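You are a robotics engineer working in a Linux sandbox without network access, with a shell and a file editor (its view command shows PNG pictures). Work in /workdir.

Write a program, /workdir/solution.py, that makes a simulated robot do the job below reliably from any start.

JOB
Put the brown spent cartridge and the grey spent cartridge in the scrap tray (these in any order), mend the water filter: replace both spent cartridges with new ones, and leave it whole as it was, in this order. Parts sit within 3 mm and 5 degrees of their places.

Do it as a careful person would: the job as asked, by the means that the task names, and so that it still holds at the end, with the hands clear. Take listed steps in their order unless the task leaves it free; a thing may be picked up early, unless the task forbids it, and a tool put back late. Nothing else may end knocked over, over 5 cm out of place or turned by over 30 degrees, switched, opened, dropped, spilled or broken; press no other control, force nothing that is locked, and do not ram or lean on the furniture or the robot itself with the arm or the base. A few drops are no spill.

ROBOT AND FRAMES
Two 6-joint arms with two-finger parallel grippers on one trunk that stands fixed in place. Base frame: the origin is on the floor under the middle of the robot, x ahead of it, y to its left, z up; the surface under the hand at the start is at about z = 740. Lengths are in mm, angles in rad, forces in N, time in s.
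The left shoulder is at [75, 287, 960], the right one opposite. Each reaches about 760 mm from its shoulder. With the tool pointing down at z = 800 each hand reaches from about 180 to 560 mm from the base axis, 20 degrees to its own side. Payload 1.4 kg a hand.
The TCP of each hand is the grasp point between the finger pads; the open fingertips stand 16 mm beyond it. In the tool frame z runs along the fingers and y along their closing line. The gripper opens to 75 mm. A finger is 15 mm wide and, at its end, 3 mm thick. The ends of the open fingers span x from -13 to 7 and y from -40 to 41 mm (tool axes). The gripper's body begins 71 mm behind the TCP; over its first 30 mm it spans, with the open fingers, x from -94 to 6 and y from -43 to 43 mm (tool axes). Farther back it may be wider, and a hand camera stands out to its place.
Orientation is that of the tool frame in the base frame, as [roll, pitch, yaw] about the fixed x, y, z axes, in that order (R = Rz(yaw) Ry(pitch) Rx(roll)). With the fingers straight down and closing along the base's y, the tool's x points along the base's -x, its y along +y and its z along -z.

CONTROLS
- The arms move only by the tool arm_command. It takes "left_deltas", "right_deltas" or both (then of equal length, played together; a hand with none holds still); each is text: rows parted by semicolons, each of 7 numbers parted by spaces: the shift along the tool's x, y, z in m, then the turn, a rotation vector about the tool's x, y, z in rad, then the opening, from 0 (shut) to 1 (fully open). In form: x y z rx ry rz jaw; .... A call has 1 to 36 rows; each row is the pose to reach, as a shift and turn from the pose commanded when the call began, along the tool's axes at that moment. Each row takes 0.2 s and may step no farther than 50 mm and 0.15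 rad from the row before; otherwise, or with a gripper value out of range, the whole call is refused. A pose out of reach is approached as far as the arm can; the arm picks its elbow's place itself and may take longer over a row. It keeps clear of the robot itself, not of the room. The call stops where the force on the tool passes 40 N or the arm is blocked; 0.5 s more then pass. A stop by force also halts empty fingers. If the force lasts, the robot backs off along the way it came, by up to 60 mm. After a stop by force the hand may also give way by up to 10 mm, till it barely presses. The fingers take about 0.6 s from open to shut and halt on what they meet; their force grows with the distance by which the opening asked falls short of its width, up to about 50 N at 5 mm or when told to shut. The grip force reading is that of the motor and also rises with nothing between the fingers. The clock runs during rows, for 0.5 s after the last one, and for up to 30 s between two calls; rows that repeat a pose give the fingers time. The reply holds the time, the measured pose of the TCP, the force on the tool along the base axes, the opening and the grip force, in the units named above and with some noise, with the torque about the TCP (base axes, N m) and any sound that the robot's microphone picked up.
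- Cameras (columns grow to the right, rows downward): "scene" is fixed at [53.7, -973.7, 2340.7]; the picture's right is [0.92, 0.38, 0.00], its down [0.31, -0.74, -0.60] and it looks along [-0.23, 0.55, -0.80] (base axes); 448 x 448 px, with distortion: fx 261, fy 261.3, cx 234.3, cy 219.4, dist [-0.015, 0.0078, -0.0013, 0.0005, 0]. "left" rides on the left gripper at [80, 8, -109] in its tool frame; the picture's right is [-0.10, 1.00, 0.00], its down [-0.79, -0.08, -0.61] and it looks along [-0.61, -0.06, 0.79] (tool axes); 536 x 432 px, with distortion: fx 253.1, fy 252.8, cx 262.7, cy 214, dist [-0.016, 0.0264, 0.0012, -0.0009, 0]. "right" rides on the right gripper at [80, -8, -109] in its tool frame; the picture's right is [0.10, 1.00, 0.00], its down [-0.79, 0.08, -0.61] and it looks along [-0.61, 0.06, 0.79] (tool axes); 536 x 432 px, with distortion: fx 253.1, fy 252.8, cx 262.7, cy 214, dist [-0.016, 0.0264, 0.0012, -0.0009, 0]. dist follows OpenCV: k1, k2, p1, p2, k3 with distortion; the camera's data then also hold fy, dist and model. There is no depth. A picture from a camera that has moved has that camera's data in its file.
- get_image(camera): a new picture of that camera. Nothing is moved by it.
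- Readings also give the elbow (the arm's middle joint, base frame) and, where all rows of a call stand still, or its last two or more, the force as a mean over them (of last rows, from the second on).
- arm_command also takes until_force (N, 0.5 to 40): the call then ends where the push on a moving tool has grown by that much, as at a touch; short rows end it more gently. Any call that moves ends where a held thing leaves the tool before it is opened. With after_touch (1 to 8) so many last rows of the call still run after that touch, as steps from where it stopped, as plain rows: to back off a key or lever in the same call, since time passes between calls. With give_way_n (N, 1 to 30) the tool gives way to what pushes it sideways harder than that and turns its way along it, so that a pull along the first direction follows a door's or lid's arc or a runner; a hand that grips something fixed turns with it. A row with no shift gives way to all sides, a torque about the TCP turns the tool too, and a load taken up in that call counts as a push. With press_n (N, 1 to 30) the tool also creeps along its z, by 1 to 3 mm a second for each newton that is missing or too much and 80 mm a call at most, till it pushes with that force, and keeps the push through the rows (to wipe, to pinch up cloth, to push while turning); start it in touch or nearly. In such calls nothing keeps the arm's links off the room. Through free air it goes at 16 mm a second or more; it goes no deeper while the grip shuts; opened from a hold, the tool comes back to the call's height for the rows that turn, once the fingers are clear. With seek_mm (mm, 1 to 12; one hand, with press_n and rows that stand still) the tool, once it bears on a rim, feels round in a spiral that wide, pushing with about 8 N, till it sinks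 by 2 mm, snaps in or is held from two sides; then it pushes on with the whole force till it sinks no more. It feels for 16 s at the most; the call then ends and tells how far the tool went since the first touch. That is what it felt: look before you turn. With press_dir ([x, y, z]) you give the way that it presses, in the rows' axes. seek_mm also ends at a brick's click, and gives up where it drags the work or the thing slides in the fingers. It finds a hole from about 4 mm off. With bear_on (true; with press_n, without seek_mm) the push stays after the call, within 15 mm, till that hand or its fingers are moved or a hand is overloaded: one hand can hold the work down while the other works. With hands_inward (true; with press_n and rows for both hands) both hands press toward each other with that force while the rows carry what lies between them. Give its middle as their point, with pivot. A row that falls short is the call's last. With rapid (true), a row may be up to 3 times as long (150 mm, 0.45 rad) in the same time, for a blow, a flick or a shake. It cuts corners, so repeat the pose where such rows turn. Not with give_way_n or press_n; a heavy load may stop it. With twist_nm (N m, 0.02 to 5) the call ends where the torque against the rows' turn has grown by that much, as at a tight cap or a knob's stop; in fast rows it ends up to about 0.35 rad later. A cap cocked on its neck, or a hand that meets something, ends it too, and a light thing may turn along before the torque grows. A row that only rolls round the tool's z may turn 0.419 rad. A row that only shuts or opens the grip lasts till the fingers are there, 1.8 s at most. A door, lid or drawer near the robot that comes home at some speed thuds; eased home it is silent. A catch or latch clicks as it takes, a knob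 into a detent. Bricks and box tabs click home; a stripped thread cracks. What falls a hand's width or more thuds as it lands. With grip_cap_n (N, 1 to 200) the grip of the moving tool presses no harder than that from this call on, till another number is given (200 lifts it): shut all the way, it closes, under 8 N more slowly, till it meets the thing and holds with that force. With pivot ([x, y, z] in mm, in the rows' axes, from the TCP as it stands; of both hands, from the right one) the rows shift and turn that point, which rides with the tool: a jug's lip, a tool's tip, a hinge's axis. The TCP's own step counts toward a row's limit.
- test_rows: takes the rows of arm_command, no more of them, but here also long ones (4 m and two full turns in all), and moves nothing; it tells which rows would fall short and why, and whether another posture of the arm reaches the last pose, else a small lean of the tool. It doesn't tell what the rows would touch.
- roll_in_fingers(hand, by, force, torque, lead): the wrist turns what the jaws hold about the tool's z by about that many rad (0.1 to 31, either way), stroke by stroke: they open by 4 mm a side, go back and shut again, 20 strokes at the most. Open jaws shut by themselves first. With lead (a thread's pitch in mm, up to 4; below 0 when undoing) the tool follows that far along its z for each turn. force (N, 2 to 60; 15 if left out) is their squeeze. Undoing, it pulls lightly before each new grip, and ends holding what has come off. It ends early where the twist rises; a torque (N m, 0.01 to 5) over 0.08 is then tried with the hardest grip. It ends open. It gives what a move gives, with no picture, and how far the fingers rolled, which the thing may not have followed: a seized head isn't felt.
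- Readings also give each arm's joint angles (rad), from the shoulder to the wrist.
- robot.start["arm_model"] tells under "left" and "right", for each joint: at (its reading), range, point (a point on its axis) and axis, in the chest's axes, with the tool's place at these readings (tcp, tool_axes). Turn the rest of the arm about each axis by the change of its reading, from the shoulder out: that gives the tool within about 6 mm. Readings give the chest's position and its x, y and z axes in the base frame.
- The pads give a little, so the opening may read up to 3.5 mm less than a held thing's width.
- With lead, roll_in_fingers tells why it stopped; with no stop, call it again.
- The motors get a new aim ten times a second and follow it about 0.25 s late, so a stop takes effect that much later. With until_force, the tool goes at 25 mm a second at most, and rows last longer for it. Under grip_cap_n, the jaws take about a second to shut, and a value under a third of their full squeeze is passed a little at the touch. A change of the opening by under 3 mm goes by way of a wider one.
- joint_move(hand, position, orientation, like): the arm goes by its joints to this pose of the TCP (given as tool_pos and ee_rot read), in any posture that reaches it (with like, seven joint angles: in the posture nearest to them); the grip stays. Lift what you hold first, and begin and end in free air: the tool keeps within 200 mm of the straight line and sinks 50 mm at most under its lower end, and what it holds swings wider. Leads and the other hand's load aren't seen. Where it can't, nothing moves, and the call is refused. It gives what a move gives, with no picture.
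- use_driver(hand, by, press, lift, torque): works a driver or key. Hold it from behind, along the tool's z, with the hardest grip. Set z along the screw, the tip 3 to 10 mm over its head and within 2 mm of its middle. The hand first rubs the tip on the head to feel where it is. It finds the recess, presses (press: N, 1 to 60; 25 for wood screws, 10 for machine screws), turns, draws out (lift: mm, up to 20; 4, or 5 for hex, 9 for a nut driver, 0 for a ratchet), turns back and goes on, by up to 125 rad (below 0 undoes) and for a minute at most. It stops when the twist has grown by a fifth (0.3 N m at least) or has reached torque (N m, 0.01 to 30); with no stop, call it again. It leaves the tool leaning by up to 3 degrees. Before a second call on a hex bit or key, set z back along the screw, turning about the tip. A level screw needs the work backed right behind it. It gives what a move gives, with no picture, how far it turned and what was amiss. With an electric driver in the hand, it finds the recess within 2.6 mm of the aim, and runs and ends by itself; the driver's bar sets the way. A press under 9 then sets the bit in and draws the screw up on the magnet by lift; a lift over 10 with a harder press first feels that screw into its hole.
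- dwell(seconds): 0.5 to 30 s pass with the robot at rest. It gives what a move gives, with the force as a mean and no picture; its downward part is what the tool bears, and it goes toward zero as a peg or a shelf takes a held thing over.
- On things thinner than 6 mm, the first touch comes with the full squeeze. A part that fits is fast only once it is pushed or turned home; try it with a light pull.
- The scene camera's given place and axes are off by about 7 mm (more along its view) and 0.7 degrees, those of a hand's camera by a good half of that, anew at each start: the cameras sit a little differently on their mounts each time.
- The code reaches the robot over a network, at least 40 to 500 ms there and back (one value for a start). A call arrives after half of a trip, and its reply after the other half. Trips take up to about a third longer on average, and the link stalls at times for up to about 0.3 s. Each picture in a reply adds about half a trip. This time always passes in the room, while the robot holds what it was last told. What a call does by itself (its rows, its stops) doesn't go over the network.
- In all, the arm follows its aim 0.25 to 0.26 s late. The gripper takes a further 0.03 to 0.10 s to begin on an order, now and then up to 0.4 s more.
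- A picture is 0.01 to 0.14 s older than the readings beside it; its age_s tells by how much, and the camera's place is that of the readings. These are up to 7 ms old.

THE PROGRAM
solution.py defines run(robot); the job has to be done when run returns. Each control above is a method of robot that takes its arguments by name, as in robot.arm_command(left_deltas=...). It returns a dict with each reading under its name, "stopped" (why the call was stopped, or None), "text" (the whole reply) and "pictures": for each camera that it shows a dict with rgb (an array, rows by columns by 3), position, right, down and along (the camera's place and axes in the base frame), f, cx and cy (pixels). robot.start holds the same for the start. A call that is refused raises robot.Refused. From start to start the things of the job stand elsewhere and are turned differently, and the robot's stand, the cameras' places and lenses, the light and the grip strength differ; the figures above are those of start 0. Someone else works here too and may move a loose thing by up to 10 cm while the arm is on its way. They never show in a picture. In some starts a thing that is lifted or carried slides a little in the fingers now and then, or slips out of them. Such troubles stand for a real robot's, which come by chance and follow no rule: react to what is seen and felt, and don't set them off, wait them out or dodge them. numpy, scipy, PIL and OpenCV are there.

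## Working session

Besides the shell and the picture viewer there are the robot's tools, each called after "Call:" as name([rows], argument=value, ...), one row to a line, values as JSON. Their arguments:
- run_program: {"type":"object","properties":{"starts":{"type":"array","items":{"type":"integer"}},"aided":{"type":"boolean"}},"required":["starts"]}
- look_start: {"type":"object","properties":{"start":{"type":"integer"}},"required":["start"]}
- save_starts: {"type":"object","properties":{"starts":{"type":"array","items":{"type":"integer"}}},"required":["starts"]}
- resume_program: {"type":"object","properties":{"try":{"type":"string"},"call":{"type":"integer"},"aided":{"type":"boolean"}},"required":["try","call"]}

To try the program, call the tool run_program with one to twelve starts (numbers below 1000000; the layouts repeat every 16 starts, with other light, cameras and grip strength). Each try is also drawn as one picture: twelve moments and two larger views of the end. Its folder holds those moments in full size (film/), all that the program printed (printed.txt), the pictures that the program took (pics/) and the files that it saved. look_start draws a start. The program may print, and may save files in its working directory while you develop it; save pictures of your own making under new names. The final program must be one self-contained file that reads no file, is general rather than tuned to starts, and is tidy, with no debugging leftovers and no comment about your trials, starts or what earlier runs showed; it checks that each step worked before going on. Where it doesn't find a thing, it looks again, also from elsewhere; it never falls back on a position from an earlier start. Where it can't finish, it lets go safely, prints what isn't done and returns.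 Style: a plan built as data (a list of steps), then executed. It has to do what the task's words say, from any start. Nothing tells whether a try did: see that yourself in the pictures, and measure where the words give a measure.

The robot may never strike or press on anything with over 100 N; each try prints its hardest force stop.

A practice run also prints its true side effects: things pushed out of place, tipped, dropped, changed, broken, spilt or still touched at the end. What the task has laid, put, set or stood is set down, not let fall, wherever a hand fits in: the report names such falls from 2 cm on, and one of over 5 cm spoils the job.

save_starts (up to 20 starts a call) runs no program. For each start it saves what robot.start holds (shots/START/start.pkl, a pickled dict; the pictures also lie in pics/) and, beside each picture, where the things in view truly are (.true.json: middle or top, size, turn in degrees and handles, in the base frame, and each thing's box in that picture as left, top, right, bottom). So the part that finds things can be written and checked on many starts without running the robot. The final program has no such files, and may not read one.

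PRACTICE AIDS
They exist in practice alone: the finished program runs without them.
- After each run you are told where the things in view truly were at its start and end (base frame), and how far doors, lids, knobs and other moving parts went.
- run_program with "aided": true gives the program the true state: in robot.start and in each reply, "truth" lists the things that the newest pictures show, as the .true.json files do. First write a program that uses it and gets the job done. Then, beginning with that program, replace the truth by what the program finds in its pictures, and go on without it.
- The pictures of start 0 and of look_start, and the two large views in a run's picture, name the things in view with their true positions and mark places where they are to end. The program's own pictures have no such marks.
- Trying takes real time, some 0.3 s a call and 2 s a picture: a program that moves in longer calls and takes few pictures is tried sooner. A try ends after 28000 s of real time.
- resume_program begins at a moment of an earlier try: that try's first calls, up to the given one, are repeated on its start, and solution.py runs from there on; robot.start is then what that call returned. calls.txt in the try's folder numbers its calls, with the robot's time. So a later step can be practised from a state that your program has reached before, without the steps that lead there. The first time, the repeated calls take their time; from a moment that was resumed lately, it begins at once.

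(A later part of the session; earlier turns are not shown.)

```bash
cd /workdir && cat src/p3_vision.py src/p4_arm.py
```

```text
# ---------------------------------------------------------------- pictures

CELL = 5.0
MAP_X, MAP_Y = np.arange(100.0, 1050.0, CELL), np.arange(-750.0, 750.0, CELL)
MAP_POINTS = lattice(MAP_X, MAP_Y, [0.0]).reshape(len(MAP_X), len(MAP_Y), 3)
CROSS = cv2.getStructuringElement(cv2.MORPH_CROSS, (3, 3))
# All that is estimated makes one vector: 14 errors for each arm, 6 numbers for each of the eight
# things. Methods that take a change tell what would be if that vector were changed by so much.
UNCHANGED = np.zeros(2 * 14 + 8 * 6)


def sample(image, pixels):
    """The image's values at pixels (rows, columns, 2); zero outside of it."""
    pixels = pixels.astype(np.float32)
    return cv2.remap(image, pixels[..., 0], pixels[..., 1], cv2.INTER_LINEAR)


def paint(image, polygon, value, margin=0):
    """Fill the convex hull of a polygon, and a margin round it."""
    hull = cv2.convexHull(np.round(polygon * 8).astype(np.int32))
    cv2.fillConvexPoly(image, hull, value, shift=3)
    if margin:
        cv2.polylines(image, [hull], True, value, 2 * margin, shift=3)


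def table_colour(colours):
    """The table's colour among those seen on it: the warm end of all that isn't vivid or dark."""
    plain = (redness(colours) < 0.3) & (blueness(colours) < 0.3)
    colours = colours[plain & (brightness(colours) > np.percentile(brightness(colours), 20))]
    order = np.argsort(blueness(colours))
    return np.median(colours[order[len(order) // 8:len(order) // 2]], axis=0)


def camera_pose(picture):
    pose = shift(*picture["position"])
    axes = np.c_[picture["right"], picture["down"], picture["along"]]
    pose[:3, :3] = Rotation.from_matrix(axes).as_matrix()
    return pose


class View:
    """A hand camera's picture, with the readings of its arm."""

    def __init__(self, arm, picture):
        self.arm, self.lens = arm, picture
        gain = np.clip(150 / (np.percentile(picture["rgb"], 85) + 1), 1, 2.5)
        self.rgb = (gain * picture["rgb"]).astype(np.float32)
        self.read_tool = camera_pose(picture) @ inv(arm.given_mount)
        self.opening = arm.opening

    def camera(self, change=UNCHANGED):
        """Where the camera truly was, as far as the arm's errors are known."""
        return self.arm.camera(self.read_tool, change)

    def project(self, points):
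        """Pixels of points given in the camera's frame."""
        lens = self.lens
        k1, k2, p1, p2, k3 = lens.get("dist", np.zeros(5))
        x, y = np.moveaxis(points[..., :2] / np.maximum(points[..., 2:], 10), -1, 0)
        r = np.minimum(x * x + y * y, 2.5)
        radial = 1 + r * (k1 + r * (k2 + r * k3))
        u = x * radial + 2 * p1 * x * y + p2 * (r + 2 * x * x)
        v = y * radial + p1 * (r + 2 * y * y) + 2 * p2 * x * y
        return np.stack([lens["f"] * u + lens["cx"],
                         lens.get("fy", lens["f"]) * v + lens["cy"]], -1)

    def from_above(self, image, height):
        """The image as a map, taking all that it shows to lie at this height."""
        return self.at(image, MAP_POINTS + [0, 0, height])

    def frame_mask(self):
        mask = np.zeros(self.rgb.shape[:2], np.float32)
        mask[4:-4, 4:-4] = 1
        return mask

    def open_mask(self):
        """1 where the gripper is not in the way."""
        mask, tool = self.frame_mask(), inv(self.arm.mount())
        finger = FINGER_HULL + [0, self.opening / 2, 0]
        for hull in (finger, finger * [1, -1, 1], lattice([8], [-100, 100], [-65, -110])):
            paint(mask, self.project(apply(tool, hull)), 0, margin=3)
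        return mask

    def at(self, image, points):
        """The image's values at points of the base frame; zero where they are out of view."""
        points = apply(inv(self.camera()), points)
        return sample(image, self.project(points)) * (points[..., 2] > 30)

    def share(self, thing):
        """How much of a thing is in view, from 0 to 1."""
        return self.at(self.open_mask(), apply(thing.pose(), thing.shape.face)[None]).mean()

    def clarity(self, thing):
        """How well a thing should show; not above zero if it is mostly out of view."""
        return (self.share(thing) - 0.4) / norm(thing.centre() - self.camera()[:3, 3])

    def evidence(self, colour):
        """For each pixel, from -1 to 1, how much it looks like a shape's colour."""
        smooth = cv2.GaussianBlur(self.rgb, (0, 0), 0.7)
        table = self.arm.table_colour
        if colour == "blue":
            value = (blueness(smooth) - blueness(table) - 0.54) / 0.2
        elif colour == "red":
            value = (redness(smooth) - redness(table) - 0.55) / 0.15
        elif colour == "line":
            ridge = cv2.morphologyEx(brightness(smooth), cv2.MORPH_TOPHAT, np.ones((11, 11)))
            value = cv2.dilate(ridge, np.ones((3, 3))) / 0.09 - 1
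        else:
            value = self.dullness(smooth, table)
        return np.clip(value, -1, 1).astype(np.float32)

    def dullness(self, rgb, table):
        """Evidence of a spent cartridge: grey, brown, or anything else amid the tray's red."""
        brown = (redness(rgb) - redness(table) - 0.1) / 0.07
        vivid = np.maximum(self.evidence("blue"), (brown - 5) / 2).astype(np.float32)
        plain = np.where(vivid[..., None] > 0, table, rgb).clip(max=255).astype(np.uint8)
        round_about = cv2.medianBlur(plain, 221).astype(float)
        dark = (brightness(round_about) - brightness(rgb) - 0.2) / 0.4
        cool, cool_about = ((coolness(image) - coolness(table)) / 0.25
                            for image in (cv2.GaussianBlur(rgb, (0, 0), 1), round_about))
        grey = np.minimum(dark + 0.7 * np.clip(cool - cool_about.clip(0), 0, 1), 3 * cool - 1)
        amid_red = cv2.morphologyEx(self.evidence("red"), cv2.MORPH_CLOSE, np.ones((91, 91)))
        return np.minimum(np.max([grey.clip(max=0.6), brown, amid_red], axis=0),
                          -cv2.dilate(vivid, CROSS))


def outline(pieces, pose, spacing=0.012):
    """Points, their tangents and their pieces on the outline that a camera sees at this pose."""
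    flat, found = {}, []
    for name, piece in pieces.items():
        seen = apply(pose, piece.corners)
        depth = np.maximum(seen[:, 2], 10)
        flat[name] = seen[:, :2] / depth[:, None], depth
    for name, piece in pieces.items():
        if piece.edge is None:
            continue
        image, depth = flat[name]
        start = cv2.convexHull((100 * image).astype(np.float32), returnPoints=False)[:, 0]
        end = np.roll(start, -1)
        run = np.r_[0, np.cumsum(norm(image[end] - image[start], axis=1))]
        place = np.interp(np.arange(spacing / 2, run[-1], min(spacing, run[-1] / 40)), run,
                          np.arange(len(run)))
        start, end, part = start[place.astype(int)], end[place.astype(int)], place % 1
        spots = image[start] + (image[end] - image[start]) * part[:, None]
        keep = np.abs(spots).max(1) < 1.2
        below = inv(pose)[2, 3] < piece.corners[:, 2].min()
        for other in set(piece.blotted_by) & set(pieces):
            if pieces[other].edge or below or name == "rib" and inv(pose)[1, 3] > -25:
                keep &= depth_inside(flat[other][0], spots) < -0.004
        part = part * depth[start] / (part * depth[start] + (1 - part) * depth[end])
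        along = piece.corners[end] - piece.corners[start]
        points = piece.corners[start] + along * part[:, None]
        found.append((points[keep], unit(along)[keep], np.full(keep.sum(), piece)))
    return tuple(np.concatenate(column) for column in zip(*found))


def finger_outline(opening):
    """Points, tangents and pieces of both fingers in the tool frame."""
    along = np.diff(FINGER_OUTLINE, axis=0)
    part = np.linspace(0.05, 0.95, 9)[:, None, None]
    points = (FINGER_OUTLINE[:-1] + part * along).reshape(-1, 3) + [0, opening / 2, 0]
    tangents = np.tile(unit(along), (9, 1))
    return (np.vstack([points, points * [1, -1, 1]]), np.vstack([-tangents, tangents * [1, -1, 1]]),
            np.full(2 * len(points), Piece(FINGER_OUTLINE, "black")))


def outline_pixels(view, pose, points, tangents):
    """Pixels of outline points, and the outward normals there."""
    pixels = view.project(apply(pose, points))
    along = unit(view.project(apply(pose, points + 0.05 * tangents)) - pixels)
    return pixels, along[..., ::-1] * [1, -1]


def find_edges(view, pixels, normals, pieces, reach):
    """The nearest fitting edge across each outline point: its pixel, and whether there is one."""
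    steps = np.arange(-reach - 2.5, reach + 2.6, 0.5)
    profile = sample(view.rgb, pixels[:, None] + normals[:, None] * steps[:, None])
    slope = norm(ndimage.gaussian_filter1d(profile, 1.4, axis=1, order=1), axis=2)
    before, here, after = slope[:, 3:-5], slope[:, 4:-4], slope[:, 5:-3]
    profile = ndimage.gaussian_filter1d(profile, 1.0, axis=1)
    contrast = np.zeros_like(here)
    for piece in set(pieces):
        rows = pieces == piece
        contrast[rows] = CONTRASTS[piece.edge](profile[rows, :-8], profile[rows, 8:])
    merit = ((here >= before) & (here > after) & (contrast > 1)) * contrast * np.sqrt(here)
    best = np.arange(len(pixels)), (merit * np.exp(-0.5 * (steps[4:-4] / reach) ** 2)).argmax(1)
    curve = np.minimum(before[best] - 2 * here[best] + after[best], -1e-6)
    offset = steps[best[1] + 4] + np.clip(0.25 * (before[best] - after[best]) / curve, -0.5, 0.5)
    return pixels + normals * offset[:, None], merit[best] > 0


@dataclass
class Fit:
    pose: np.ndarray            # of the shape, in the camera's frame
    information: np.ndarray     # what the edges tell about that pose
    visible: tuple = ()         # the piece for each point of the outline that is in view
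    matched: tuple = ()         # and for each point that lies on an edge of the picture
    lopsided: bool = False      # whether only the edges along the shape match, or those across it

    @property
    def good(self):
        return len(self.matched) >= max(30, 0.55 * len(self.visible)) and not self.lopsided

    @property
    def merit(self):
        return 2 * len(self.matched) - len(self.visible)

    def shows(self, piece):
        return self.matched.count(piece) >= max(10, 0.7 * self.visible.count(piece))

    def ignore_spin(self, expected):
        """Keep only what doesn't depend on how the shape is turned about its own axis."""
        spin = turn(Z, heading(inv(self.pose) @ expected))
        axes = np.kron(np.eye(2), spin[:3, :3])
        coupling = self.information[5]
        rest = self.information - np.outer(coupling, coupling) / (coupling[5] + 1e-9)
        self.pose, self.information = self.pose @ spin, axes.T @ rest @ axes

    def weigh(self, expected, spread):
        """How the pose differs from an expected one, and the inverse covariance of that."""
        return (untwist(inv(expected) @ self.pose),
                np.linalg.solve(np.eye(6) + self.information @ spread, self.information))

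    def agrees(self, expected, spread):
        difference, weight = self.weigh(expected, spread)
        return self.good and difference @ weight @ difference < 45 and norm(difference[3:]) < 0.5


def fit_outline(view, trace, mask, expected, spread, reaches):
    """Move an outline onto the picture's edges, starting at the expected pose.

    trace(pose) gives the visible outline; spread is the covariance of the expected pose.
    """
    fit, trust = Fit(expected, np.zeros((6, 6))), inv(spread)
    for reach in reaches:
        points, tangents, pieces = trace(fit.pose)
        if len(points) < 10:
            return Fit(expected, np.zeros((6, 6)))
        pixels, normals = outline_pixels(view, fit.pose, points, tangents)
        edges, found = find_edges(view, pixels, normals, pieces, reach)
        visible = sample(mask, pixels[None])[0] > 0.99
        found &= visible & (sample(mask, edges[None])[0] > 0.99)

        def misses(step):
            return ((view.project(apply(fit.pose @ twist(step), points)) - edges) * normals).sum(1)

        for _ in range(3):
            miss, slope = misses(np.zeros(6)), jacobian(misses, 6)
            weight = found / (1 + (4 * miss / reach) ** 2) / (reach / 2) ** 2
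            fit.information = slope.T @ (slope * weight[:, None])
            pull = slope.T @ (weight * miss) + trust @ untwist(inv(expected) @ fit.pose)
            fit.pose = fit.pose @ twist(-np.linalg.solve(fit.information + trust, pull))
        close = found & (np.abs(misses(np.zeros(6))) < 1.0)
        fit.visible, fit.matched = tuple(pieces[visible]), tuple(pieces[close])
        fit.lopsided = any(close[group].sum() < 0.4 * group.sum() - 3
                           for group in visible & (np.abs(tangents.T[:2]) > 0.9))
    fit.information *= 30 / max(len(fit.matched), 30)   # neighbouring points err alike
    return fit


def match_stencil(pattern, maps, yaws):
    """For each cell of the table, the best agreement (up to 1) of a stencil and its yaw.

    maps holds a map of evidence for each height of the stencil.
    """
    half = int(norm(pattern[:, :2], axis=1).max() / CELL) + 2
    scores = np.zeros((len(yaws), len(MAP_X), len(MAP_Y)), np.float32)
    for score, yaw in zip(scores, yaws):
        for height, evidence in maps.items():
            layer = pattern[pattern[:, 2] == height]
            cells = np.round(apply(turn(Z, yaw), layer[:, :3]) / CELL).astype(int) + half
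            kernel = np.zeros((2 * half + 1, 2 * half + 1), np.float32)
            np.add.at(kernel, (cells[:, 0], cells[:, 1]), layer[:, 3])
            score += cv2.filter2D(evidence, -1, kernel, borderType=cv2.BORDER_CONSTANT)
    return scores.max(0) / np.abs(pattern[:, 3]).sum(), np.asarray(yaws)[scores.argmax(0)]


def edge_field(image, faint):
    """For each pixel, cosine and sine of twice its edge's direction; smaller if it is faint."""
    doubled = ((np.gradient(image, axis=1) + 1j * np.gradient(image, axis=0)) ** 2).sum(-1)
    doubled /= np.abs(doubled) + faint ** 2
    return np.dstack([doubled.real, doubled.imag])


def match_silhouettes(view, mask, shape, poses, play):
    """Score a part's colour and edges at poses before the camera, each shifted by up to play cells.

    A cell is 1/36 of the part's radius. Returns the scores and the shifted poses.
    """
    middle = apply(poses, np.array([[0, 0, shape.centre]])).mean(0)[0]
    ahead, distance, half = unit(middle), norm(middle) * 36 / shape.radius, 44
    across = unit(np.cross([0, 1, 0], ahead))
    axes = np.array([across, np.cross(ahead, across), ahead])
    steps = np.arange(-half - play, half + play + 1.0)
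    rays = lattice(steps, steps, [distance])[:, [1, 0, 2]] @ axes
    pixels = view.project(rays).reshape(len(steps), len(steps), 2)
    colour = cv2.dilate(view.evidence(shape.colour), CROSS)     # thin pieces fade in the blur
    colour = sample(np.maximum(colour, -0.6) * mask, pixels)
    edges = edge_field(sample(np.log(view.rgb + 20), pixels), 0.08)
    edges *= sample(mask, pixels)[..., None]
    window = np.dstack([colour - 0.7 * cv2.GaussianBlur(colour, (0, 0), 4),
                        2.5 * cv2.GaussianBlur(edges, (0, 0), 1)])
    scores, shifted = [], []
    for pose in poses:
        image = np.zeros((4 * half + 2, 4 * half + 2, 2), np.float32)
        for layer, piece in enumerate(shape.from_back_to_front(inv(pose)[:3, 3]), 1):
            seen = apply(pose, piece.corners) @ axes.T
            paint(image, 2 * (seen[:, :2] / seen[:, 2:] * distance + half) + 0.5,
                  (float(piece.edge not in (None, "pale")), layer))
        image = cv2.resize(image, None, fx=0.5, fy=0.5, interpolation=cv2.INTER_AREA)
        image = np.dstack([image[..., 0], edge_field(image[..., 1:], 0.3)])
        _, score, _, (column, row) = cv2.minMaxLoc(cv2.matchTemplate(window, image, cv2.TM_CCORR))
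        scores.append(score)
        shifted.append(shift(*shape.radius / 36 * ([column - play, row - play, 0] @ axes)) @ pose)
    return np.array(scores), np.array(shifted)


def crossing(eyes, points):
    """The point nearest to the lines from the eyes through the points."""
    ways = unit(points - eyes)
    weights = 1.001 * np.eye(3) - ways[:, :, None] * ways[:, None]
    return np.linalg.solve(weights.sum(0), np.einsum("nij,nj->i", weights, points))


def straight_edge(points, slopes, inside, outward, play, farthest=350):
    """The line beyond the inside points across which the slopes agree best: normal, offset.

    Where no line stands out, it is the farthest one that was tried.
    """
    lines = [(0.025, *outward, (inside @ outward).max() + farthest)]
    for normal in turn(Z, np.arange(-play, play, 0.012))[:, :2, :2] @ outward:
        offsets = (inside @ normal).max() + np.arange(40, farthest, CELL)
        total, count = (np.histogram(points @ normal, offsets, weights=weights)[0]
                        for weights in (slopes @ normal, None))
        step = np.abs(ndimage.gaussian_filter1d(total / np.maximum(count, 90), 1))
        step *= np.linspace(1, 0.5, len(step))
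        lines.append((step.max(), *normal, offsets[step.argmax()] - CELL))
    return max(lines)[1:]
# ---------------------------------------------------------------- the arms

FULL_OPENING = 75.0
# What the readings leave out: six joint offsets, the sag of shoulder and elbow for each metre
# of lever, and the shift and turn of the camera on its mount.
USUAL_ERRORS = np.r_[np.zeros(6), 0.02, 0.05, np.zeros(6)]
ERROR_SPREAD = np.repeat([0.04, 0.06, 5.0, 0.006], [6, 2, 3, 3])
JOINT_STIFFNESS = np.repeat([80e3, 10e3], 3)    # N mm a rad
# How far beyond its true goal a joint may be aimed: to make up for lag, and to press.
MOST_TRIM, MOST_GIVE = np.repeat([0.025, 0.05], 3), 0.17


class Trouble(Exception):
    """Something could not be done as planned."""


class Arm:
    """One arm. Poses and joint angles are true ones, unless they are called read or aimed."""

    def __init__(self, robot, name, slot):
        self.robot, self.name, self.side, self.slot = robot, name, SIDES[name], slot
        self.errors = USUAL_ERRORS.copy()
        self.table_colour = None
        self.take_readings(robot.start)
        self.given_mount = inv(self.read_tool) @ camera_pose(robot.start["pictures"][name])
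        self.aimed_tool, self.aimed_opening = self.read_tool, min(self.opening, FULL_OPENING)
        self.trim = np.zeros(6)
        self.heard = ""

    def take_readings(self, reply):
        angles = reply[f"{self.name}_ee_rot"]
        self.read_tool = shift(*reply[f"{self.name}_tool_pos"])
        self.read_tool[:3, :3] = Rotation.from_euler("xyz", angles).as_matrix()
        self.opening = reply[f"{self.name}_gripper_width"]

    def slack(self, joints, errors):
        """By how much the true joint angles exceed the read ones."""
        elbow, *_, tool = arm_frames(self.side, joints)
        hand = (tool @ [-44, 0, -120, 1])[..., :2]
        levers = np.zeros_like(joints)
        levers[..., 1] = norm(hand - ARM_BASE[:2] * [1, self.side], axis=-1) - SHOULDER_OFFSET
        levers[..., 2] = norm(hand - elbow[..., :2, 3], axis=-1)
        return errors[:6] + levers / 1000 * np.r_[0, errors[6:8], 0, 0, 0]

    def joints(self):
        read = solve_joints(self.side, self.read_tool)
        return read + self.slack(read, self.errors)

    def tool(self):
        return tool_pose(self.side, self.joints())

    def boxes(self):
        _, wrist, hand, tool = arm_frames(self.side, self.joints())
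        return [box((-270, 50), (-45, 45), (-45, 45), wrist),
                box((-60, 32), (-32, 32), (0, 98), hand),
                box((-50, 10), (-50, 50), (-70, 16), tool),
                box((-97, 112), (-55, 55), (-220, -70), tool)]

    def mount(self, change=UNCHANGED):
        """The camera in the tool frame."""
        errors = self.errors + change[self.slot]
        return shift(*errors[8:11]) @ self.given_mount @ twist(np.r_[0, 0, 0, errors[11:]])

    def camera(self, read_tool, change=UNCHANGED):
        read = solve_joints(self.side, read_tool)
        joints = read + self.slack(read, self.errors + change[self.slot])
        return tool_pose(self.side, joints) @ self.mount(change)

    def pose(self, change=UNCHANGED):
        """The frame in which a held thing is kept: that of the camera that sees it."""
        return self.camera(self.read_tool, change)

    def as_read(self, joints):
        return joints - self.slack(joints - self.slack(joints, self.errors), self.errors)

    def leeway(self, joints):
        """How far the joints stay from their nearest limit; negative beyond it."""
        read = joints - self.slack(joints, self.errors)
        within = np.minimum(read - JOINTS_LOW, JOINTS_HIGH - read).min(-1)
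        return np.minimum(within, joints[..., 2] - JOINTS_LOW[2])

    def view(self):
        picture = self.robot.get_image(camera=self.name)["pictures"][self.name]
        view = View(self, picture)
        self.read_tool = view.read_tool
        return view

    def send(self, aims):
        """One call through these aimed tool poses."""
        rows = [np.r_[untwist(inv(self.aimed_tool) @ aim) / np.repeat([1000, 1], 3),
                      self.aimed_opening / FULL_OPENING] for aim in aims]
        text = "; ".join(" ".join(f"{value:.6f}" for value in row) for row in rows)
        reply = self.robot.arm_command(**{f"{self.name}_deltas": text})
        self.take_readings(reply)
        self.aimed_tool = aims[-1]
        self.heard += reply.get("heard") or ""
        if reply["stopped"] or "out of reach" in reply["text"]:
            self.aimed_tool, self.trim = self.read_tool, np.zeros(6)
            raise Trouble(reply["stopped"] or f"the {self.name} arm fell short of its aim")

    def follow(self, way, stride=32.0):
        """Go through these joint angles, by up to stride mm a row, and come to rest."""
        aims, last = [], solve_joints(self.side, self.aimed_tool)
        for goal in np.clip(self.as_read(np.array(way)) + self.trim, JOINTS_LOW, JOINTS_HIGH):
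            probe = tool_pose(self.side, np.linspace(last, goal, 11))
            steps = np.array([untwist(step) for step in inv(probe[:-1]) @ probe[1:]])
            rows = 10 * (norm(steps.reshape(-1, 2, 3), axis=2) / [stride, 0.125]).max()
            aims.extend(tool_pose(self.side, np.linspace(last, goal, int(rows) + 2)[1:]))
            last = goal
        aims += aims[-1:] * 2
        for first in range(0, len(aims), 36):
            self.send(aims[first:first + 36])

    def fly(self, way):
        """Go through free air. A tool that ends far off was not commanded as assumed: start anew."""
        self.trim = np.zeros(6)
        self.follow(way)
        if not near(self.read_tool, self.aimed_tool, 35, 0.055):
            self.aimed_tool = self.read_tool
            self.follow(way[-1:])

    def glide(self, tool, stride=10.0):
        """Take the tool to a pose along a straight line."""
        aimed = solve_joints(self.side, self.aimed_tool) - self.trim
        start = tool_pose(self.side, aimed + self.slack(aimed, self.errors))
        step = untwist(inv(start) @ tool)
        parts = np.linspace(0, 1, int(norm(step[:3]) / stride) + 2)[1:]
        way = np.array([start @ twist(part * step) for part in parts])
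        self.follow(solve_joints(self.side, way), 1.2 * stride)

    def press(self, tool, force, point, wiggle=0.0):
        """Bear with a force at a point of the tool frame, turning to and fro by the wiggle.

        The aim lies beyond the pose by as much as the soft joints give under that force.
        """
        way, middle = [], shift(*(tool @ np.r_[point, 1])[:3])
        for angle in wiggle * np.array([0, 1, -1, 1, -1, 0]) if wiggle else [0]:
            joints = solve_joints(self.side, middle @ turn(Z, angle) @ inv(middle) @ tool)
            levers = jacobian(lambda step: tool_pose(self.side, joints + step) @ np.r_[point, 1], 6)
            give = force @ levers[:3] / JOINT_STIFFNESS
            way += [joints + give * MOST_GIVE / np.abs(give).max(initial=MOST_GIVE)] * 2
        self.follow(way, 12)

    def rise(self, height):
        """Go straight up from where the tool is."""
        self.trim = np.zeros(6)
        self.glide(shift(z=height) @ self.tool())

    def miss(self, tool, point=(0, 0, 0)):
        """Where a point of the tool frame is, less where it would be at this tool pose."""
        return ((self.tool() - tool) @ np.r_[point, 1])[:3]

    def learn_lag(self, tool):
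        """Aim beyond later poses by most of what the joints now lag behind this one."""
        lag = solve_joints(self.side, tool) - self.joints()
        self.trim = np.clip(self.trim + 0.7 * lag, -MOST_TRIM, MOST_TRIM)

    def sink(self):
        """Go straight down in short steps, till the tool no longer follows."""
        for tool in shift(z=np.arange(0, -400, -8.0)) @ self.tool():
            self.glide(tool)
            if self.miss(tool)[2] > 8:
                return

    def rest(self):
        self.send([self.aimed_tool] * 2)

    def set_opening(self, opening):
        if opening != self.aimed_opening:
            self.aimed_opening = opening
            self.rest()

    @property
    def empty(self):
        """Whether the fingers have shut on nothing."""
        return self.opening < 5
```

```bash
cd /workdir && cat src/p5_world.py
```

```text
# ---------------------------------------------------------------- what is where

THINGS = {"jug": JUG, "lid": LID, "tray": TRAY, "sheet": SHEET,
          "front spent cartridge": SPENT_CARTRIDGE, "rear spent cartridge": SPENT_CARTRIDGE,
          "first new cartridge": NEW_CARTRIDGE, "second new cartridge": NEW_CARTRIDGE}
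CARTRIDGES = (NEW_CARTRIDGE, SPENT_CARTRIDGE)
# How far off a pose may be, along and about the thing's own axes.
LOOSE = np.array([30, 30, 0.7, 0.004, 0.004, 0.3])
SEATED = np.array([0.5, 0.5, 0.4, 0.004, 0.004, 0.004])
IN_NOTCH = np.array([0.5, 0.5, 0.4, 0.01, 0.01, 0.05])
SET_DOWN = np.array([4, 4, 0.7, 0.004, 0.004, 0.1])
NUDGED = np.array([1.5, 1.5, 0, 0, 0, 0.01])
HANDLED = np.array([4, 4, 4, 0.08, 0.08, 0.12])
# The same along and about the axes of the tool that holds it.
GRIPPED = np.array([3, 3, 3, 0.015, 0.08, 0.015])
SLID = np.array([2, 0.2, 2, 0.002, 0.04, 0.002])
SEARCH_RADIUS = 140.0


def attitudes(shape):
    """The ways in which a part may be turned after a fall."""
    if shape is LID:
        leans, way, spin = np.radians(lattice([5, 25, 45, 65], range(0, 360, 30),
                                              range(0, 360, 10))).T
    else:
        leans, way, spin = np.radians(np.vstack([
            lattice([0], [0], range(0, 360, 10)),
            lattice([20, 40, 60], range(0, 360, 24), range(0, 360, 30)),
            lattice([85, 110], range(0, 360, 15), range(0, 360, 30))])).T
    return turn(Z, way) @ turn(Y, leans) @ turn(Z, spin)


class Thing:
    def __init__(self, name, shape, slot):
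        self.name, self.shape, self.slot = name, shape, slot
        self.support = None     # the jug or arm that carries it; None for the table
        self.local = None       # its pose in the frame of that support; None if unknown
        self.oriented = False   # whether it is certain which way it is turned
        self.home = False       # whether it has been pressed home in its seat
        self.refusals = 0       # how often it would not go into its seat
        self.missed_by = []     # the tool poses, in its frame, that have failed to grip it
        self.lost_at = None     # the point over the table at which it last went missing
        self.sought_at = []     # the points at which it has been looked for in vain

    def pose(self, change=UNCHANGED):
        local = self.local @ twist(change[self.slot])
        return local if self.support is None else self.support.pose(change) @ local

    def centre(self):
        return (self.pose() @ [0, 0, self.shape.centre, 1])[:3]

    def top(self):
        return apply(self.pose(), self.shape.corners)[:, 2].max()

    @property
    def held(self):
        return isinstance(self.support, Arm)

    @property
    def lying(self):
        return self.shape in CARTRIDGES and bool(lean(self.pose()) > 0.9)

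    @property
    def tumbled(self):
        """Whether it leans, lies, or is in the jug without being in its seat."""
        return bool(lean(self.pose()) > 0.2) or self.base is not self and not self.home

    def attitude(self):
        """The thing turned as it now is, over the origin and just touching the plane z = 0."""
        turned = shift(*-self.centre()) @ self.pose()
        return shift(z=-apply(turned, self.shape.corners)[:, 2].min()) @ turned

    def grips(self):
        """The ways in which the thing can be taken as it now is; those that failed cost more."""
        grips = list(self.shape.grips) if self.oriented or self.tumbled else []
        grips += grips_on_body(self.pose()) if self.lying else []
        return [Grip(grip.tool, grip.width,
                     grip.cost + 8 * sum(near(grip.tool, tool, 20, 0.4) for tool in self.missed_by))
                for grip in grips]

    def grip(self):
        """The tool that holds the thing, in the thing's frame."""
        return inv(self.pose()) @ self.support.tool()

    @property
    def base(self):
        """What moves when this thing is pushed."""
        return self.support if isinstance(self.support, Thing) else self


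class World:
    """The poses of the things and the errors of the arms, in one Kalman filter."""

    def __init__(self, robot):
        self.arms = [Arm(robot, name, 14 * n + np.arange(14)) for n, name in enumerate(SIDES)]
        self.things = {name: Thing(name, shape, 28 + 6 * n + np.arange(6))
                       for n, (name, shape) in enumerate(THINGS.items())}
        self.jug, self.lid, self.tray, self.sheet, *self.cartridges = self.things.values()
        self.covariance = np.zeros((len(UNCHANGED), len(UNCHANGED)))
        self.random = np.random.default_rng(0)
        self.table_edges = None     # rows of outward normal (x, y) and offset
        for arm in self.arms:
            self.loosen(arm, ERROR_SPREAD)
        self.put(self.lid, self.jug, LID_SEAT, SEATED)
        self.lid.home = True
        for cartridge, socket in zip(self.cartridges, SOCKETS):
            self.put(cartridge, self.jug, socket, IN_NOTCH)
            cartridge.oriented = cartridge.home = True

    def known(self, without=()):
        return [thing for thing in self.things.values()
                if thing.base.local is not None and thing not in without]

    def other(self, arm):
        return self.arms[1 - self.arms.index(arm)]

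    def load(self, arm):
        return next((thing for thing in self.things.values() if thing.support is arm), None)

    def boxes(self, without=()):
        return [(pose @ frame, half) for thing in self.known(without) for pose in [thing.pose()]
                for frame, half in thing.shape.boxes]

    def obstacles(self, arm, without=()):
        """All that is in an arm's way: the things that it doesn't hold, and the other arm."""
        return self.boxes(without=[self.load(arm), *without]) + self.other(arm).boxes()

    def put(self, thing, support, local, spread):
        thing.support, thing.local = support, local
        self.covariance[thing.slot] = self.covariance[:, thing.slot] = 0
        self.loosen(thing, spread)

    def forget(self, thing):
        self.put(thing, None, None, 0)
        thing.oriented = thing.home = False

    def lose(self, thing):
        if thing.local is not None:
            thing.lost_at = np.r_[thing.centre()[:2], TABLE + 60]
            self.forget(thing)

    def hold(self, thing, arm, pose):
        """A thing is in the fingers at about this pose. They set its flats or its body square."""
        held = inv(arm.tool()) @ pose
        across = held[:3, :3] @ (held[Y, :3] * [arm.opening > 22, 1, 0])
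        if norm(across) > 0.85:
            held = twist(np.r_[0, 0, 0, np.cross(unit(across), [0, 1, 0])]) @ held
        self.put(thing, arm, inv(arm.mount()) @ held, 0)
        self.let_slide(thing, GRIPPED)

    def let_slide(self, thing, spread):
        grip = thing.grip()
        slope = jacobian(lambda step: untwist(grip @ twist(step) @ inv(grip)), 6) * spread
        self.covariance[np.ix_(thing.slot, thing.slot)] += slope @ slope.T

    def loosen(self, item, spread):
        self.covariance[item.slot, item.slot] += np.square(spread)

    def expect(self, model, items):
        """The pose that a model gives, its derivative and its covariance."""
        expected = model(UNCHANGED)
        involved = np.eye(len(UNCHANGED))[np.concatenate([item.slot for item in set(items)])]
        slope = jacobian(lambda step: untwist(inv(expected) @ model(step @ involved)),
                         len(involved)) @ involved
        noise = np.repeat([0.2 + 0.003 * norm(expected[:3, 3]), 0.005], 3)
        return expected, slope, slope @ self.covariance @ slope.T + np.diag(noise ** 2)

    def correct(self, fit, expected, slope, spread):
        difference, weight = fit.weigh(expected, spread)
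        gain = self.covariance @ slope.T @ weight
        change = gain @ difference
        self.covariance -= gain @ slope @ self.covariance
        self.covariance = (self.covariance + self.covariance.T) / 2
        for arm in self.arms:
            arm.errors += change[arm.slot]
        for thing in self.known():
            thing.local = thing.local @ twist(change[thing.slot])

    def observe_fingers(self, view):
        """Learn how the camera sits on its hand from where it shows the fingers."""
        trace = finger_outline(view.opening)
        expected, slope, spread = self.expect(lambda change: inv(view.arm.mount(change)),
                                              [view.arm])
        guesses = expected @ shift(*lattice(*[np.arange(-14, 15, 1.4)] * 3).T)
        pixels, normals = outline_pixels(view, guesses, *trace[:2])
        shade = brightness(view.rgb)
        step = sample(shade, pixels + 2 * normals) - sample(shade, pixels - 2 * normals)
        guess = guesses[np.clip(step, -0.5, 0.5).sum(1).argmax()]
        fit = fit_outline(view, lambda pose: trace, view.frame_mask(), guess, spread, (4, 3, 2))
        if fit.agrees(expected, spread):
            self.correct(fit, expected, slope, spread)

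    def mask(self, view, thing):
        """1 where neither the gripper nor anything of the thing's own colour is in view."""
        mask, camera = view.open_mask(), inv(view.camera())
        for other in self.known(without=[thing]):
            hulls = []
            if other.shape.colour == thing.shape.colour or other.support is view.arm:
                hulls = [piece.corners for piece in other.shape.pieces.values()]
            elif other is self.jug and thing.shape.colour == "blue":
                hulls = [JUG_HANDLE]
            pose = camera @ other.pose()
            for hull in hulls:
                if apply(pose, hull)[:, 2].mean() > 30:
                    paint(mask, view.project(apply(pose, hull)), 0, margin=3)
        return mask

    def tracer(self, view, thing):
        """A function that gives the thing's outline, less what other things hide.

        A new cartridge's pale body counts only if it lies on its side and shows little else.
        """
        camera, boxes = view.camera(), self.boxes(without=[thing, self.load(view.arm)]) + TRUNK
        if self.load(self.other(view.arm)):
            boxes += self.other(view.arm).boxes()
        sunk = thing.support is self.jug and thing.local[2, 3] < 60

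        def trace(pose):
            shown = {name: piece for name, piece in thing.shape.pieces.items()
                     if not (sunk and name in ("body", "rib"))}
            if "body" in shown and lean(camera @ pose) > 0.9:
                shown["body"] = SPENT_CARTRIDGE.pieces["body"]
            points, tangents, pieces = outline(shown, pose)
            keep = in_sight(camera[:3, 3], apply(camera @ pose, points), boxes)
            return points[keep], tangents[keep], pieces[keep]

        return trace

    def candidates(self, views, thing, yaws, floor, around=None):
        """Level poses at which the views suggest the thing, the likeliest first."""
        shape, maps = thing.shape, {}
        masks = [self.mask(view, thing) for view in views]
        images = [view.evidence(shape.colour) * mask for view, mask in zip(views, masks)]
        for height in np.unique(shape.stencil[:, 2]):
            votes, voters = (sum(view.from_above(layer, floor + height)
                                 for view, layer in zip(views, layers))
                             for layers in (images, masks))
            maps[height] = votes / (voters + 1)
        scores, best_yaws = match_stencil(shape.stencil, maps, yaws)
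        if around is not None:
            scores[norm(MAP_POINTS[..., :2] - around[:2], axis=-1) > SEARCH_RADIUS] = -1
        while scores.max() > 0.05:
            cell = np.unravel_index(scores.argmax(), scores.shape)
            yield shift(*MAP_POINTS[cell][:2], floor) @ turn(Z, best_yaws[cell])
            scores[norm(MAP_POINTS - MAP_POINTS[cell], axis=-1) < 60] = -1

    def guesses(self, view, thing, mask):
        """Poses worth trying for a thing that isn't quite where it was expected."""
        pose, camera = thing.pose(), view.camera()
        if thing.support is view.arm:
            drop, swing = lattice([0, -7], [-0.4, -0.2, 0, 0.2, 0.4]).T
            return list(shift(z=drop) @ view.arm.tool() @ turn(Y, swing) @ inv(thing.grip()))
        yaws = [0] if thing.shape in CARTRIDGES else heading(pose) + np.arange(-0.6, 0.61, 0.06)
        found = list(islice(self.candidates([view], thing, yaws, pose[2, 3], pose[:3, 3]), 1))
        if found and thing.shape in CARTRIDGES:
            turned = inv(camera) @ found[0] @ turn(Z, np.radians(np.arange(0, 360, 8)))
            scores, turned = match_silhouettes(view, mask, thing.shape, turned, 8)
            found = [camera @ turned[scores.argmax()]]
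        return found + [pose @ turn(Z, np.pi) for pose in found if thing.shape.marks]

    def observe(self, view, thing, search=False):
        """Learn from how a view shows a thing. Returns whether it does show it."""
        def expectation():
            return self.expect(lambda change: inv(view.camera(change)) @ thing.pose(change),
                               [view.arm, thing, thing.support or thing])

        def oriented(fit):
            close = thing.shape not in CARTRIDGES or norm(fit.pose[:3, 3]) < 340
            return not thing.shape.marks or close and any(map(fit.shows, thing.shape.marks))

        mask, trace = self.mask(view, thing), self.tracer(view, thing)
        expected, slope, spread = expectation()
        fits = [fit_outline(view, trace, mask, expected, spread, (10, 5, 3, 2))]
        fits = [fit for fit in fits if fit.agrees(expected, spread)]
        if search and not (fits and (thing.oriented or oriented(fits[0]))):
            wide = np.diag(np.minimum(np.diag(spread), 400) + LOOSE ** 2 + HANDLED ** 2 / 4)
            for guess in inv(view.camera()) @ np.reshape(self.guesses(view, thing, mask),
                                                         (-1, 4, 4)):
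                fit = fit_outline(view, trace, mask, guess, wide, (10, 5, 3, 2))
                fits += [fit] * bool(fit.agrees(guess, wide))
        if not fits:
            return False
        fit = max(fits, key=lambda fit: (oriented(fit), fit.merit))
        if thing.shape in CARTRIDGES and not oriented(fit):
            fit.ignore_spin(expected)
        if not fit.agrees(expected, spread):
            self.relocate(thing, view.camera() @ fit.pose)
            expected, slope, spread = expectation()
            if not fit.agrees(expected, spread):
                return False
        thing.oriented |= oriented(fit)
        self.correct(fit, expected, slope, spread)
        return True

    def take_in(self, view, wanted=None):
        """Learn from all that a view shows. Returns the things that it shows."""
        inside = [thing for thing in self.cartridges if thing.support is self.jug]
        covered = [self.jug, *inside] if self.lid.support is self.jug else []
        shown = []
        for thing in self.known(without=[self.sheet, *covered]):
            in_hand = thing.support is view.arm
            standing = thing not in inside and not thing.held and lean(thing.pose()) < 0.1
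            search = in_hand or standing and (thing is wanted or view.share(thing) > 0.8)
            if (in_hand or view.clarity(thing) > 0) and self.observe(view, thing, search):
                shown.append(thing)
        return shown

    def relocate(self, thing, seen):
        """Forget where a thing was: it has been moved to about this pose."""
        if thing.held:
            self.hold(thing, thing.support, seen)
            return
        old, new = thing.centre(), seen @ [0, 0, thing.shape.centre, 1]
        motion = shift(*new[:2]) @ turn(Z, heading(seen @ inv(thing.pose()))) @ shift(*-old[:2])
        self.put(thing.base, None, motion @ thing.base.local, LOOSE)
        thing.oriented = False

    def find(self, views, thing):
        """Look for a thing that stands anywhere on the table. Returns whether it was found."""
        seat = np.eye(4) if thing.base is thing else thing.local
        yaws = [0] if thing.shape in CARTRIDGES else np.radians(np.arange(0, 360, 5))
        before, thing.base.local, thing.oriented = thing.base.local, None, False
        if thing is self.jug:   # its rim looks the same either way round
            yaws = yaws[np.cos(yaws - heading(before)) > 0]
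        for pose in list(islice(self.candidates(views, thing, yaws, TABLE + seat[2, 3]), 6)):
            if distance_to(self.boxes(), pose[:3, 3] + [0, 0, 30]) < 10 and thing is not self.tray:
                continue
            self.put(thing.base, None, pose @ inv(seat), LOOSE)
            views = sorted(views, key=lambda view: -view.clarity(thing))
            if sum(self.observe(view, thing, search=True)
                   for view in views if view.clarity(thing) > 0) >= 2:
                return True
            thing.base.local = None
        self.put(thing.base, None, before, LOOSE)
        return False

    def patches(self, views, thing):
        """Points over the table at which the views agree on a thing's colour, the best first."""
        boxes = self.boxes(without=[thing]) + TRUNK
        grid = np.array([MAP_POINTS + [0, 0, TABLE + z] for z in range(15, 180, 20)])
        votes, voters = np.zeros((2, *grid.shape[:3]))
        possible = (self.inland(grid[..., :2]) > -60) & (
            (grid[..., 2] < TABLE + 80) | (distance_to(boxes[:len(JUG.boxes)], grid) < 70))
        for view in views:
            mask = self.mask(view, thing)
            colour = cv2.dilate(view.evidence(thing.shape.colour) * mask, CROSS, iterations=3)
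            vote, voter = (np.array([view.at(image, layer) for layer in grid])
                           for image in (np.maximum(colour, -0.3), mask))
            shown = possible & (voter > 0)
            shown[shown] = in_sight(view.camera()[:3, 3], grid[shown], boxes)
            votes, voters = votes + shown * vote, voters + shown * voter
        blur = (thing.shape.radius / 47) ** 2 * np.array([0, 1, 1])
        scores = ndimage.gaussian_filter(np.maximum(votes - 0.7, 0) / (voters + 1), blur)
        while scores.max() > 0.02:
            best = grid[np.unravel_index(scores.argmax(), scores.shape)]
            yield best
            scores[norm(grid - best, axis=-1) < 70] = 0

    def tumbled_poses(self, views, thing):
        """Poses near the thing's present one, any way up, that the views suggest."""
        shape, cameras = thing.shape, np.array([view.camera() for view in views])
        poses = shift(*thing.centre()) @ attitudes(shape) @ shift(z=-shape.centre)
        scores, shifted = zip(*(
            match_silhouettes(view, self.mask(view, thing), shape, inv(view.camera()) @ poses, 24)
            for view in views))
        scores = np.sum(scores, axis=0)
        middles = (cameras[:, None] @ shifted @ [0, 0, shape.centre, 1])[..., :3]
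        lengthwise = poses[:, :3, X if shape is LID else Z]
        for _ in range(14):
            best = scores.argmax()
            scores[norm(lengthwise - lengthwise[best], axis=1) < 0.35] = -np.inf
            middle = crossing(cameras[:, :3, 3], middles[:, best])
            pose = shift(*middle - thing.centre()) @ poses[best]
            yield shift(z=max(TABLE - apply(pose, shape.corners)[:, 2].min(), 0)) @ pose

    def fit_views(self, views, thing, pose):
        """Fit a thing's outline to several views at once. Returns the merit and the pose."""
        noise = np.diag((HANDLED / 3) ** 2)
        sources = [(view, self.tracer(view, thing), self.mask(view, thing)) for view in views]
        for reaches in ([12], [9], [7], [5], [4], [3], [3, 2]):
            spread = (reaches[0] / 2) ** 2 * noise
            merit, information, pull = 0, inv(spread), np.zeros(6)
            for view, trace, mask in sources:
                expected = inv(view.camera()) @ pose
                fit = fit_outline(view, trace, mask, expected, spread, reaches)
                difference, weight = fit.weigh(expected, noise)
                merit, information = merit + fit.good * fit.merit, information + weight
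                pull += weight @ difference
            pose = pose @ twist(np.linalg.solve(information, pull))
        return merit, pose

    def make_out(self, views, thing):
        """Make out how a thing lies near where it is supposed. Returns whether it is there."""
        def best_of(poses):
            return max((self.fit_views(views, thing, pose) for pose in poses), key=itemgetter(0))

        _, pose = best_of(self.tumbled_poses(views, thing))
        merit, pose = best_of(pose @ turn(Z, np.arange(12) * np.pi / 6))
        self.put(thing, None, pose, HANDLED)
        if (np.abs(apply(inv(self.jug.pose()), thing.centre()[None])) < [113, 58, 250]).all():
            self.put(thing, self.jug, inv(self.jug.pose()) @ pose, HANDLED)
        if merit < 90 or sum(self.observe(view, thing) for view in views) < 2:
            self.forget(thing)
        return thing.local is not None

    def map_table(self, views):
        """Find the table's front and ends as straight steps in brightness beyond the things."""
        slopes, counts, boxes = 0, 0, self.boxes() + TRUNK
        for view in views:
            shown = ((view.from_above(view.open_mask(), TABLE) > 0.99)
                     & in_sight(view.camera()[:3, 3], MAP_POINTS + [0, 0, TABLE], boxes))
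            shown = ndimage.binary_erosion(shown, iterations=4)[..., None]
            slopes += shown * np.dstack(np.gradient(view.from_above(brightness(view.rgb), TABLE)))
            counts += shown
        feet = np.array([thing.pose()[:2, 3] for thing in self.known()])
        used = (counts[..., 0] > 0) & (depth_inside(feet, MAP_POINTS[..., :2]) > -450)
        points, slopes = MAP_POINTS[used][:, :2], slopes[used] / counts[used]
        _, back, _, foot = self.sheet.pose()[:2].T
        front = x, y, _ = straight_edge(points, slopes, feet, -back, 0.3)
        ends = [straight_edge(points, slopes, feet, np.array(end), 0.03)
                for end in ((y, -x), (-y, x))]
        self.table_edges = np.array([front, *ends, (*back, back @ foot + 100)])

    def inland(self, points):
        """How far points (x, y) lie from the table's edge; negative beyond it."""
        return (self.table_edges[:, 2] - points @ self.table_edges[:, :2].T).min(-1)
```

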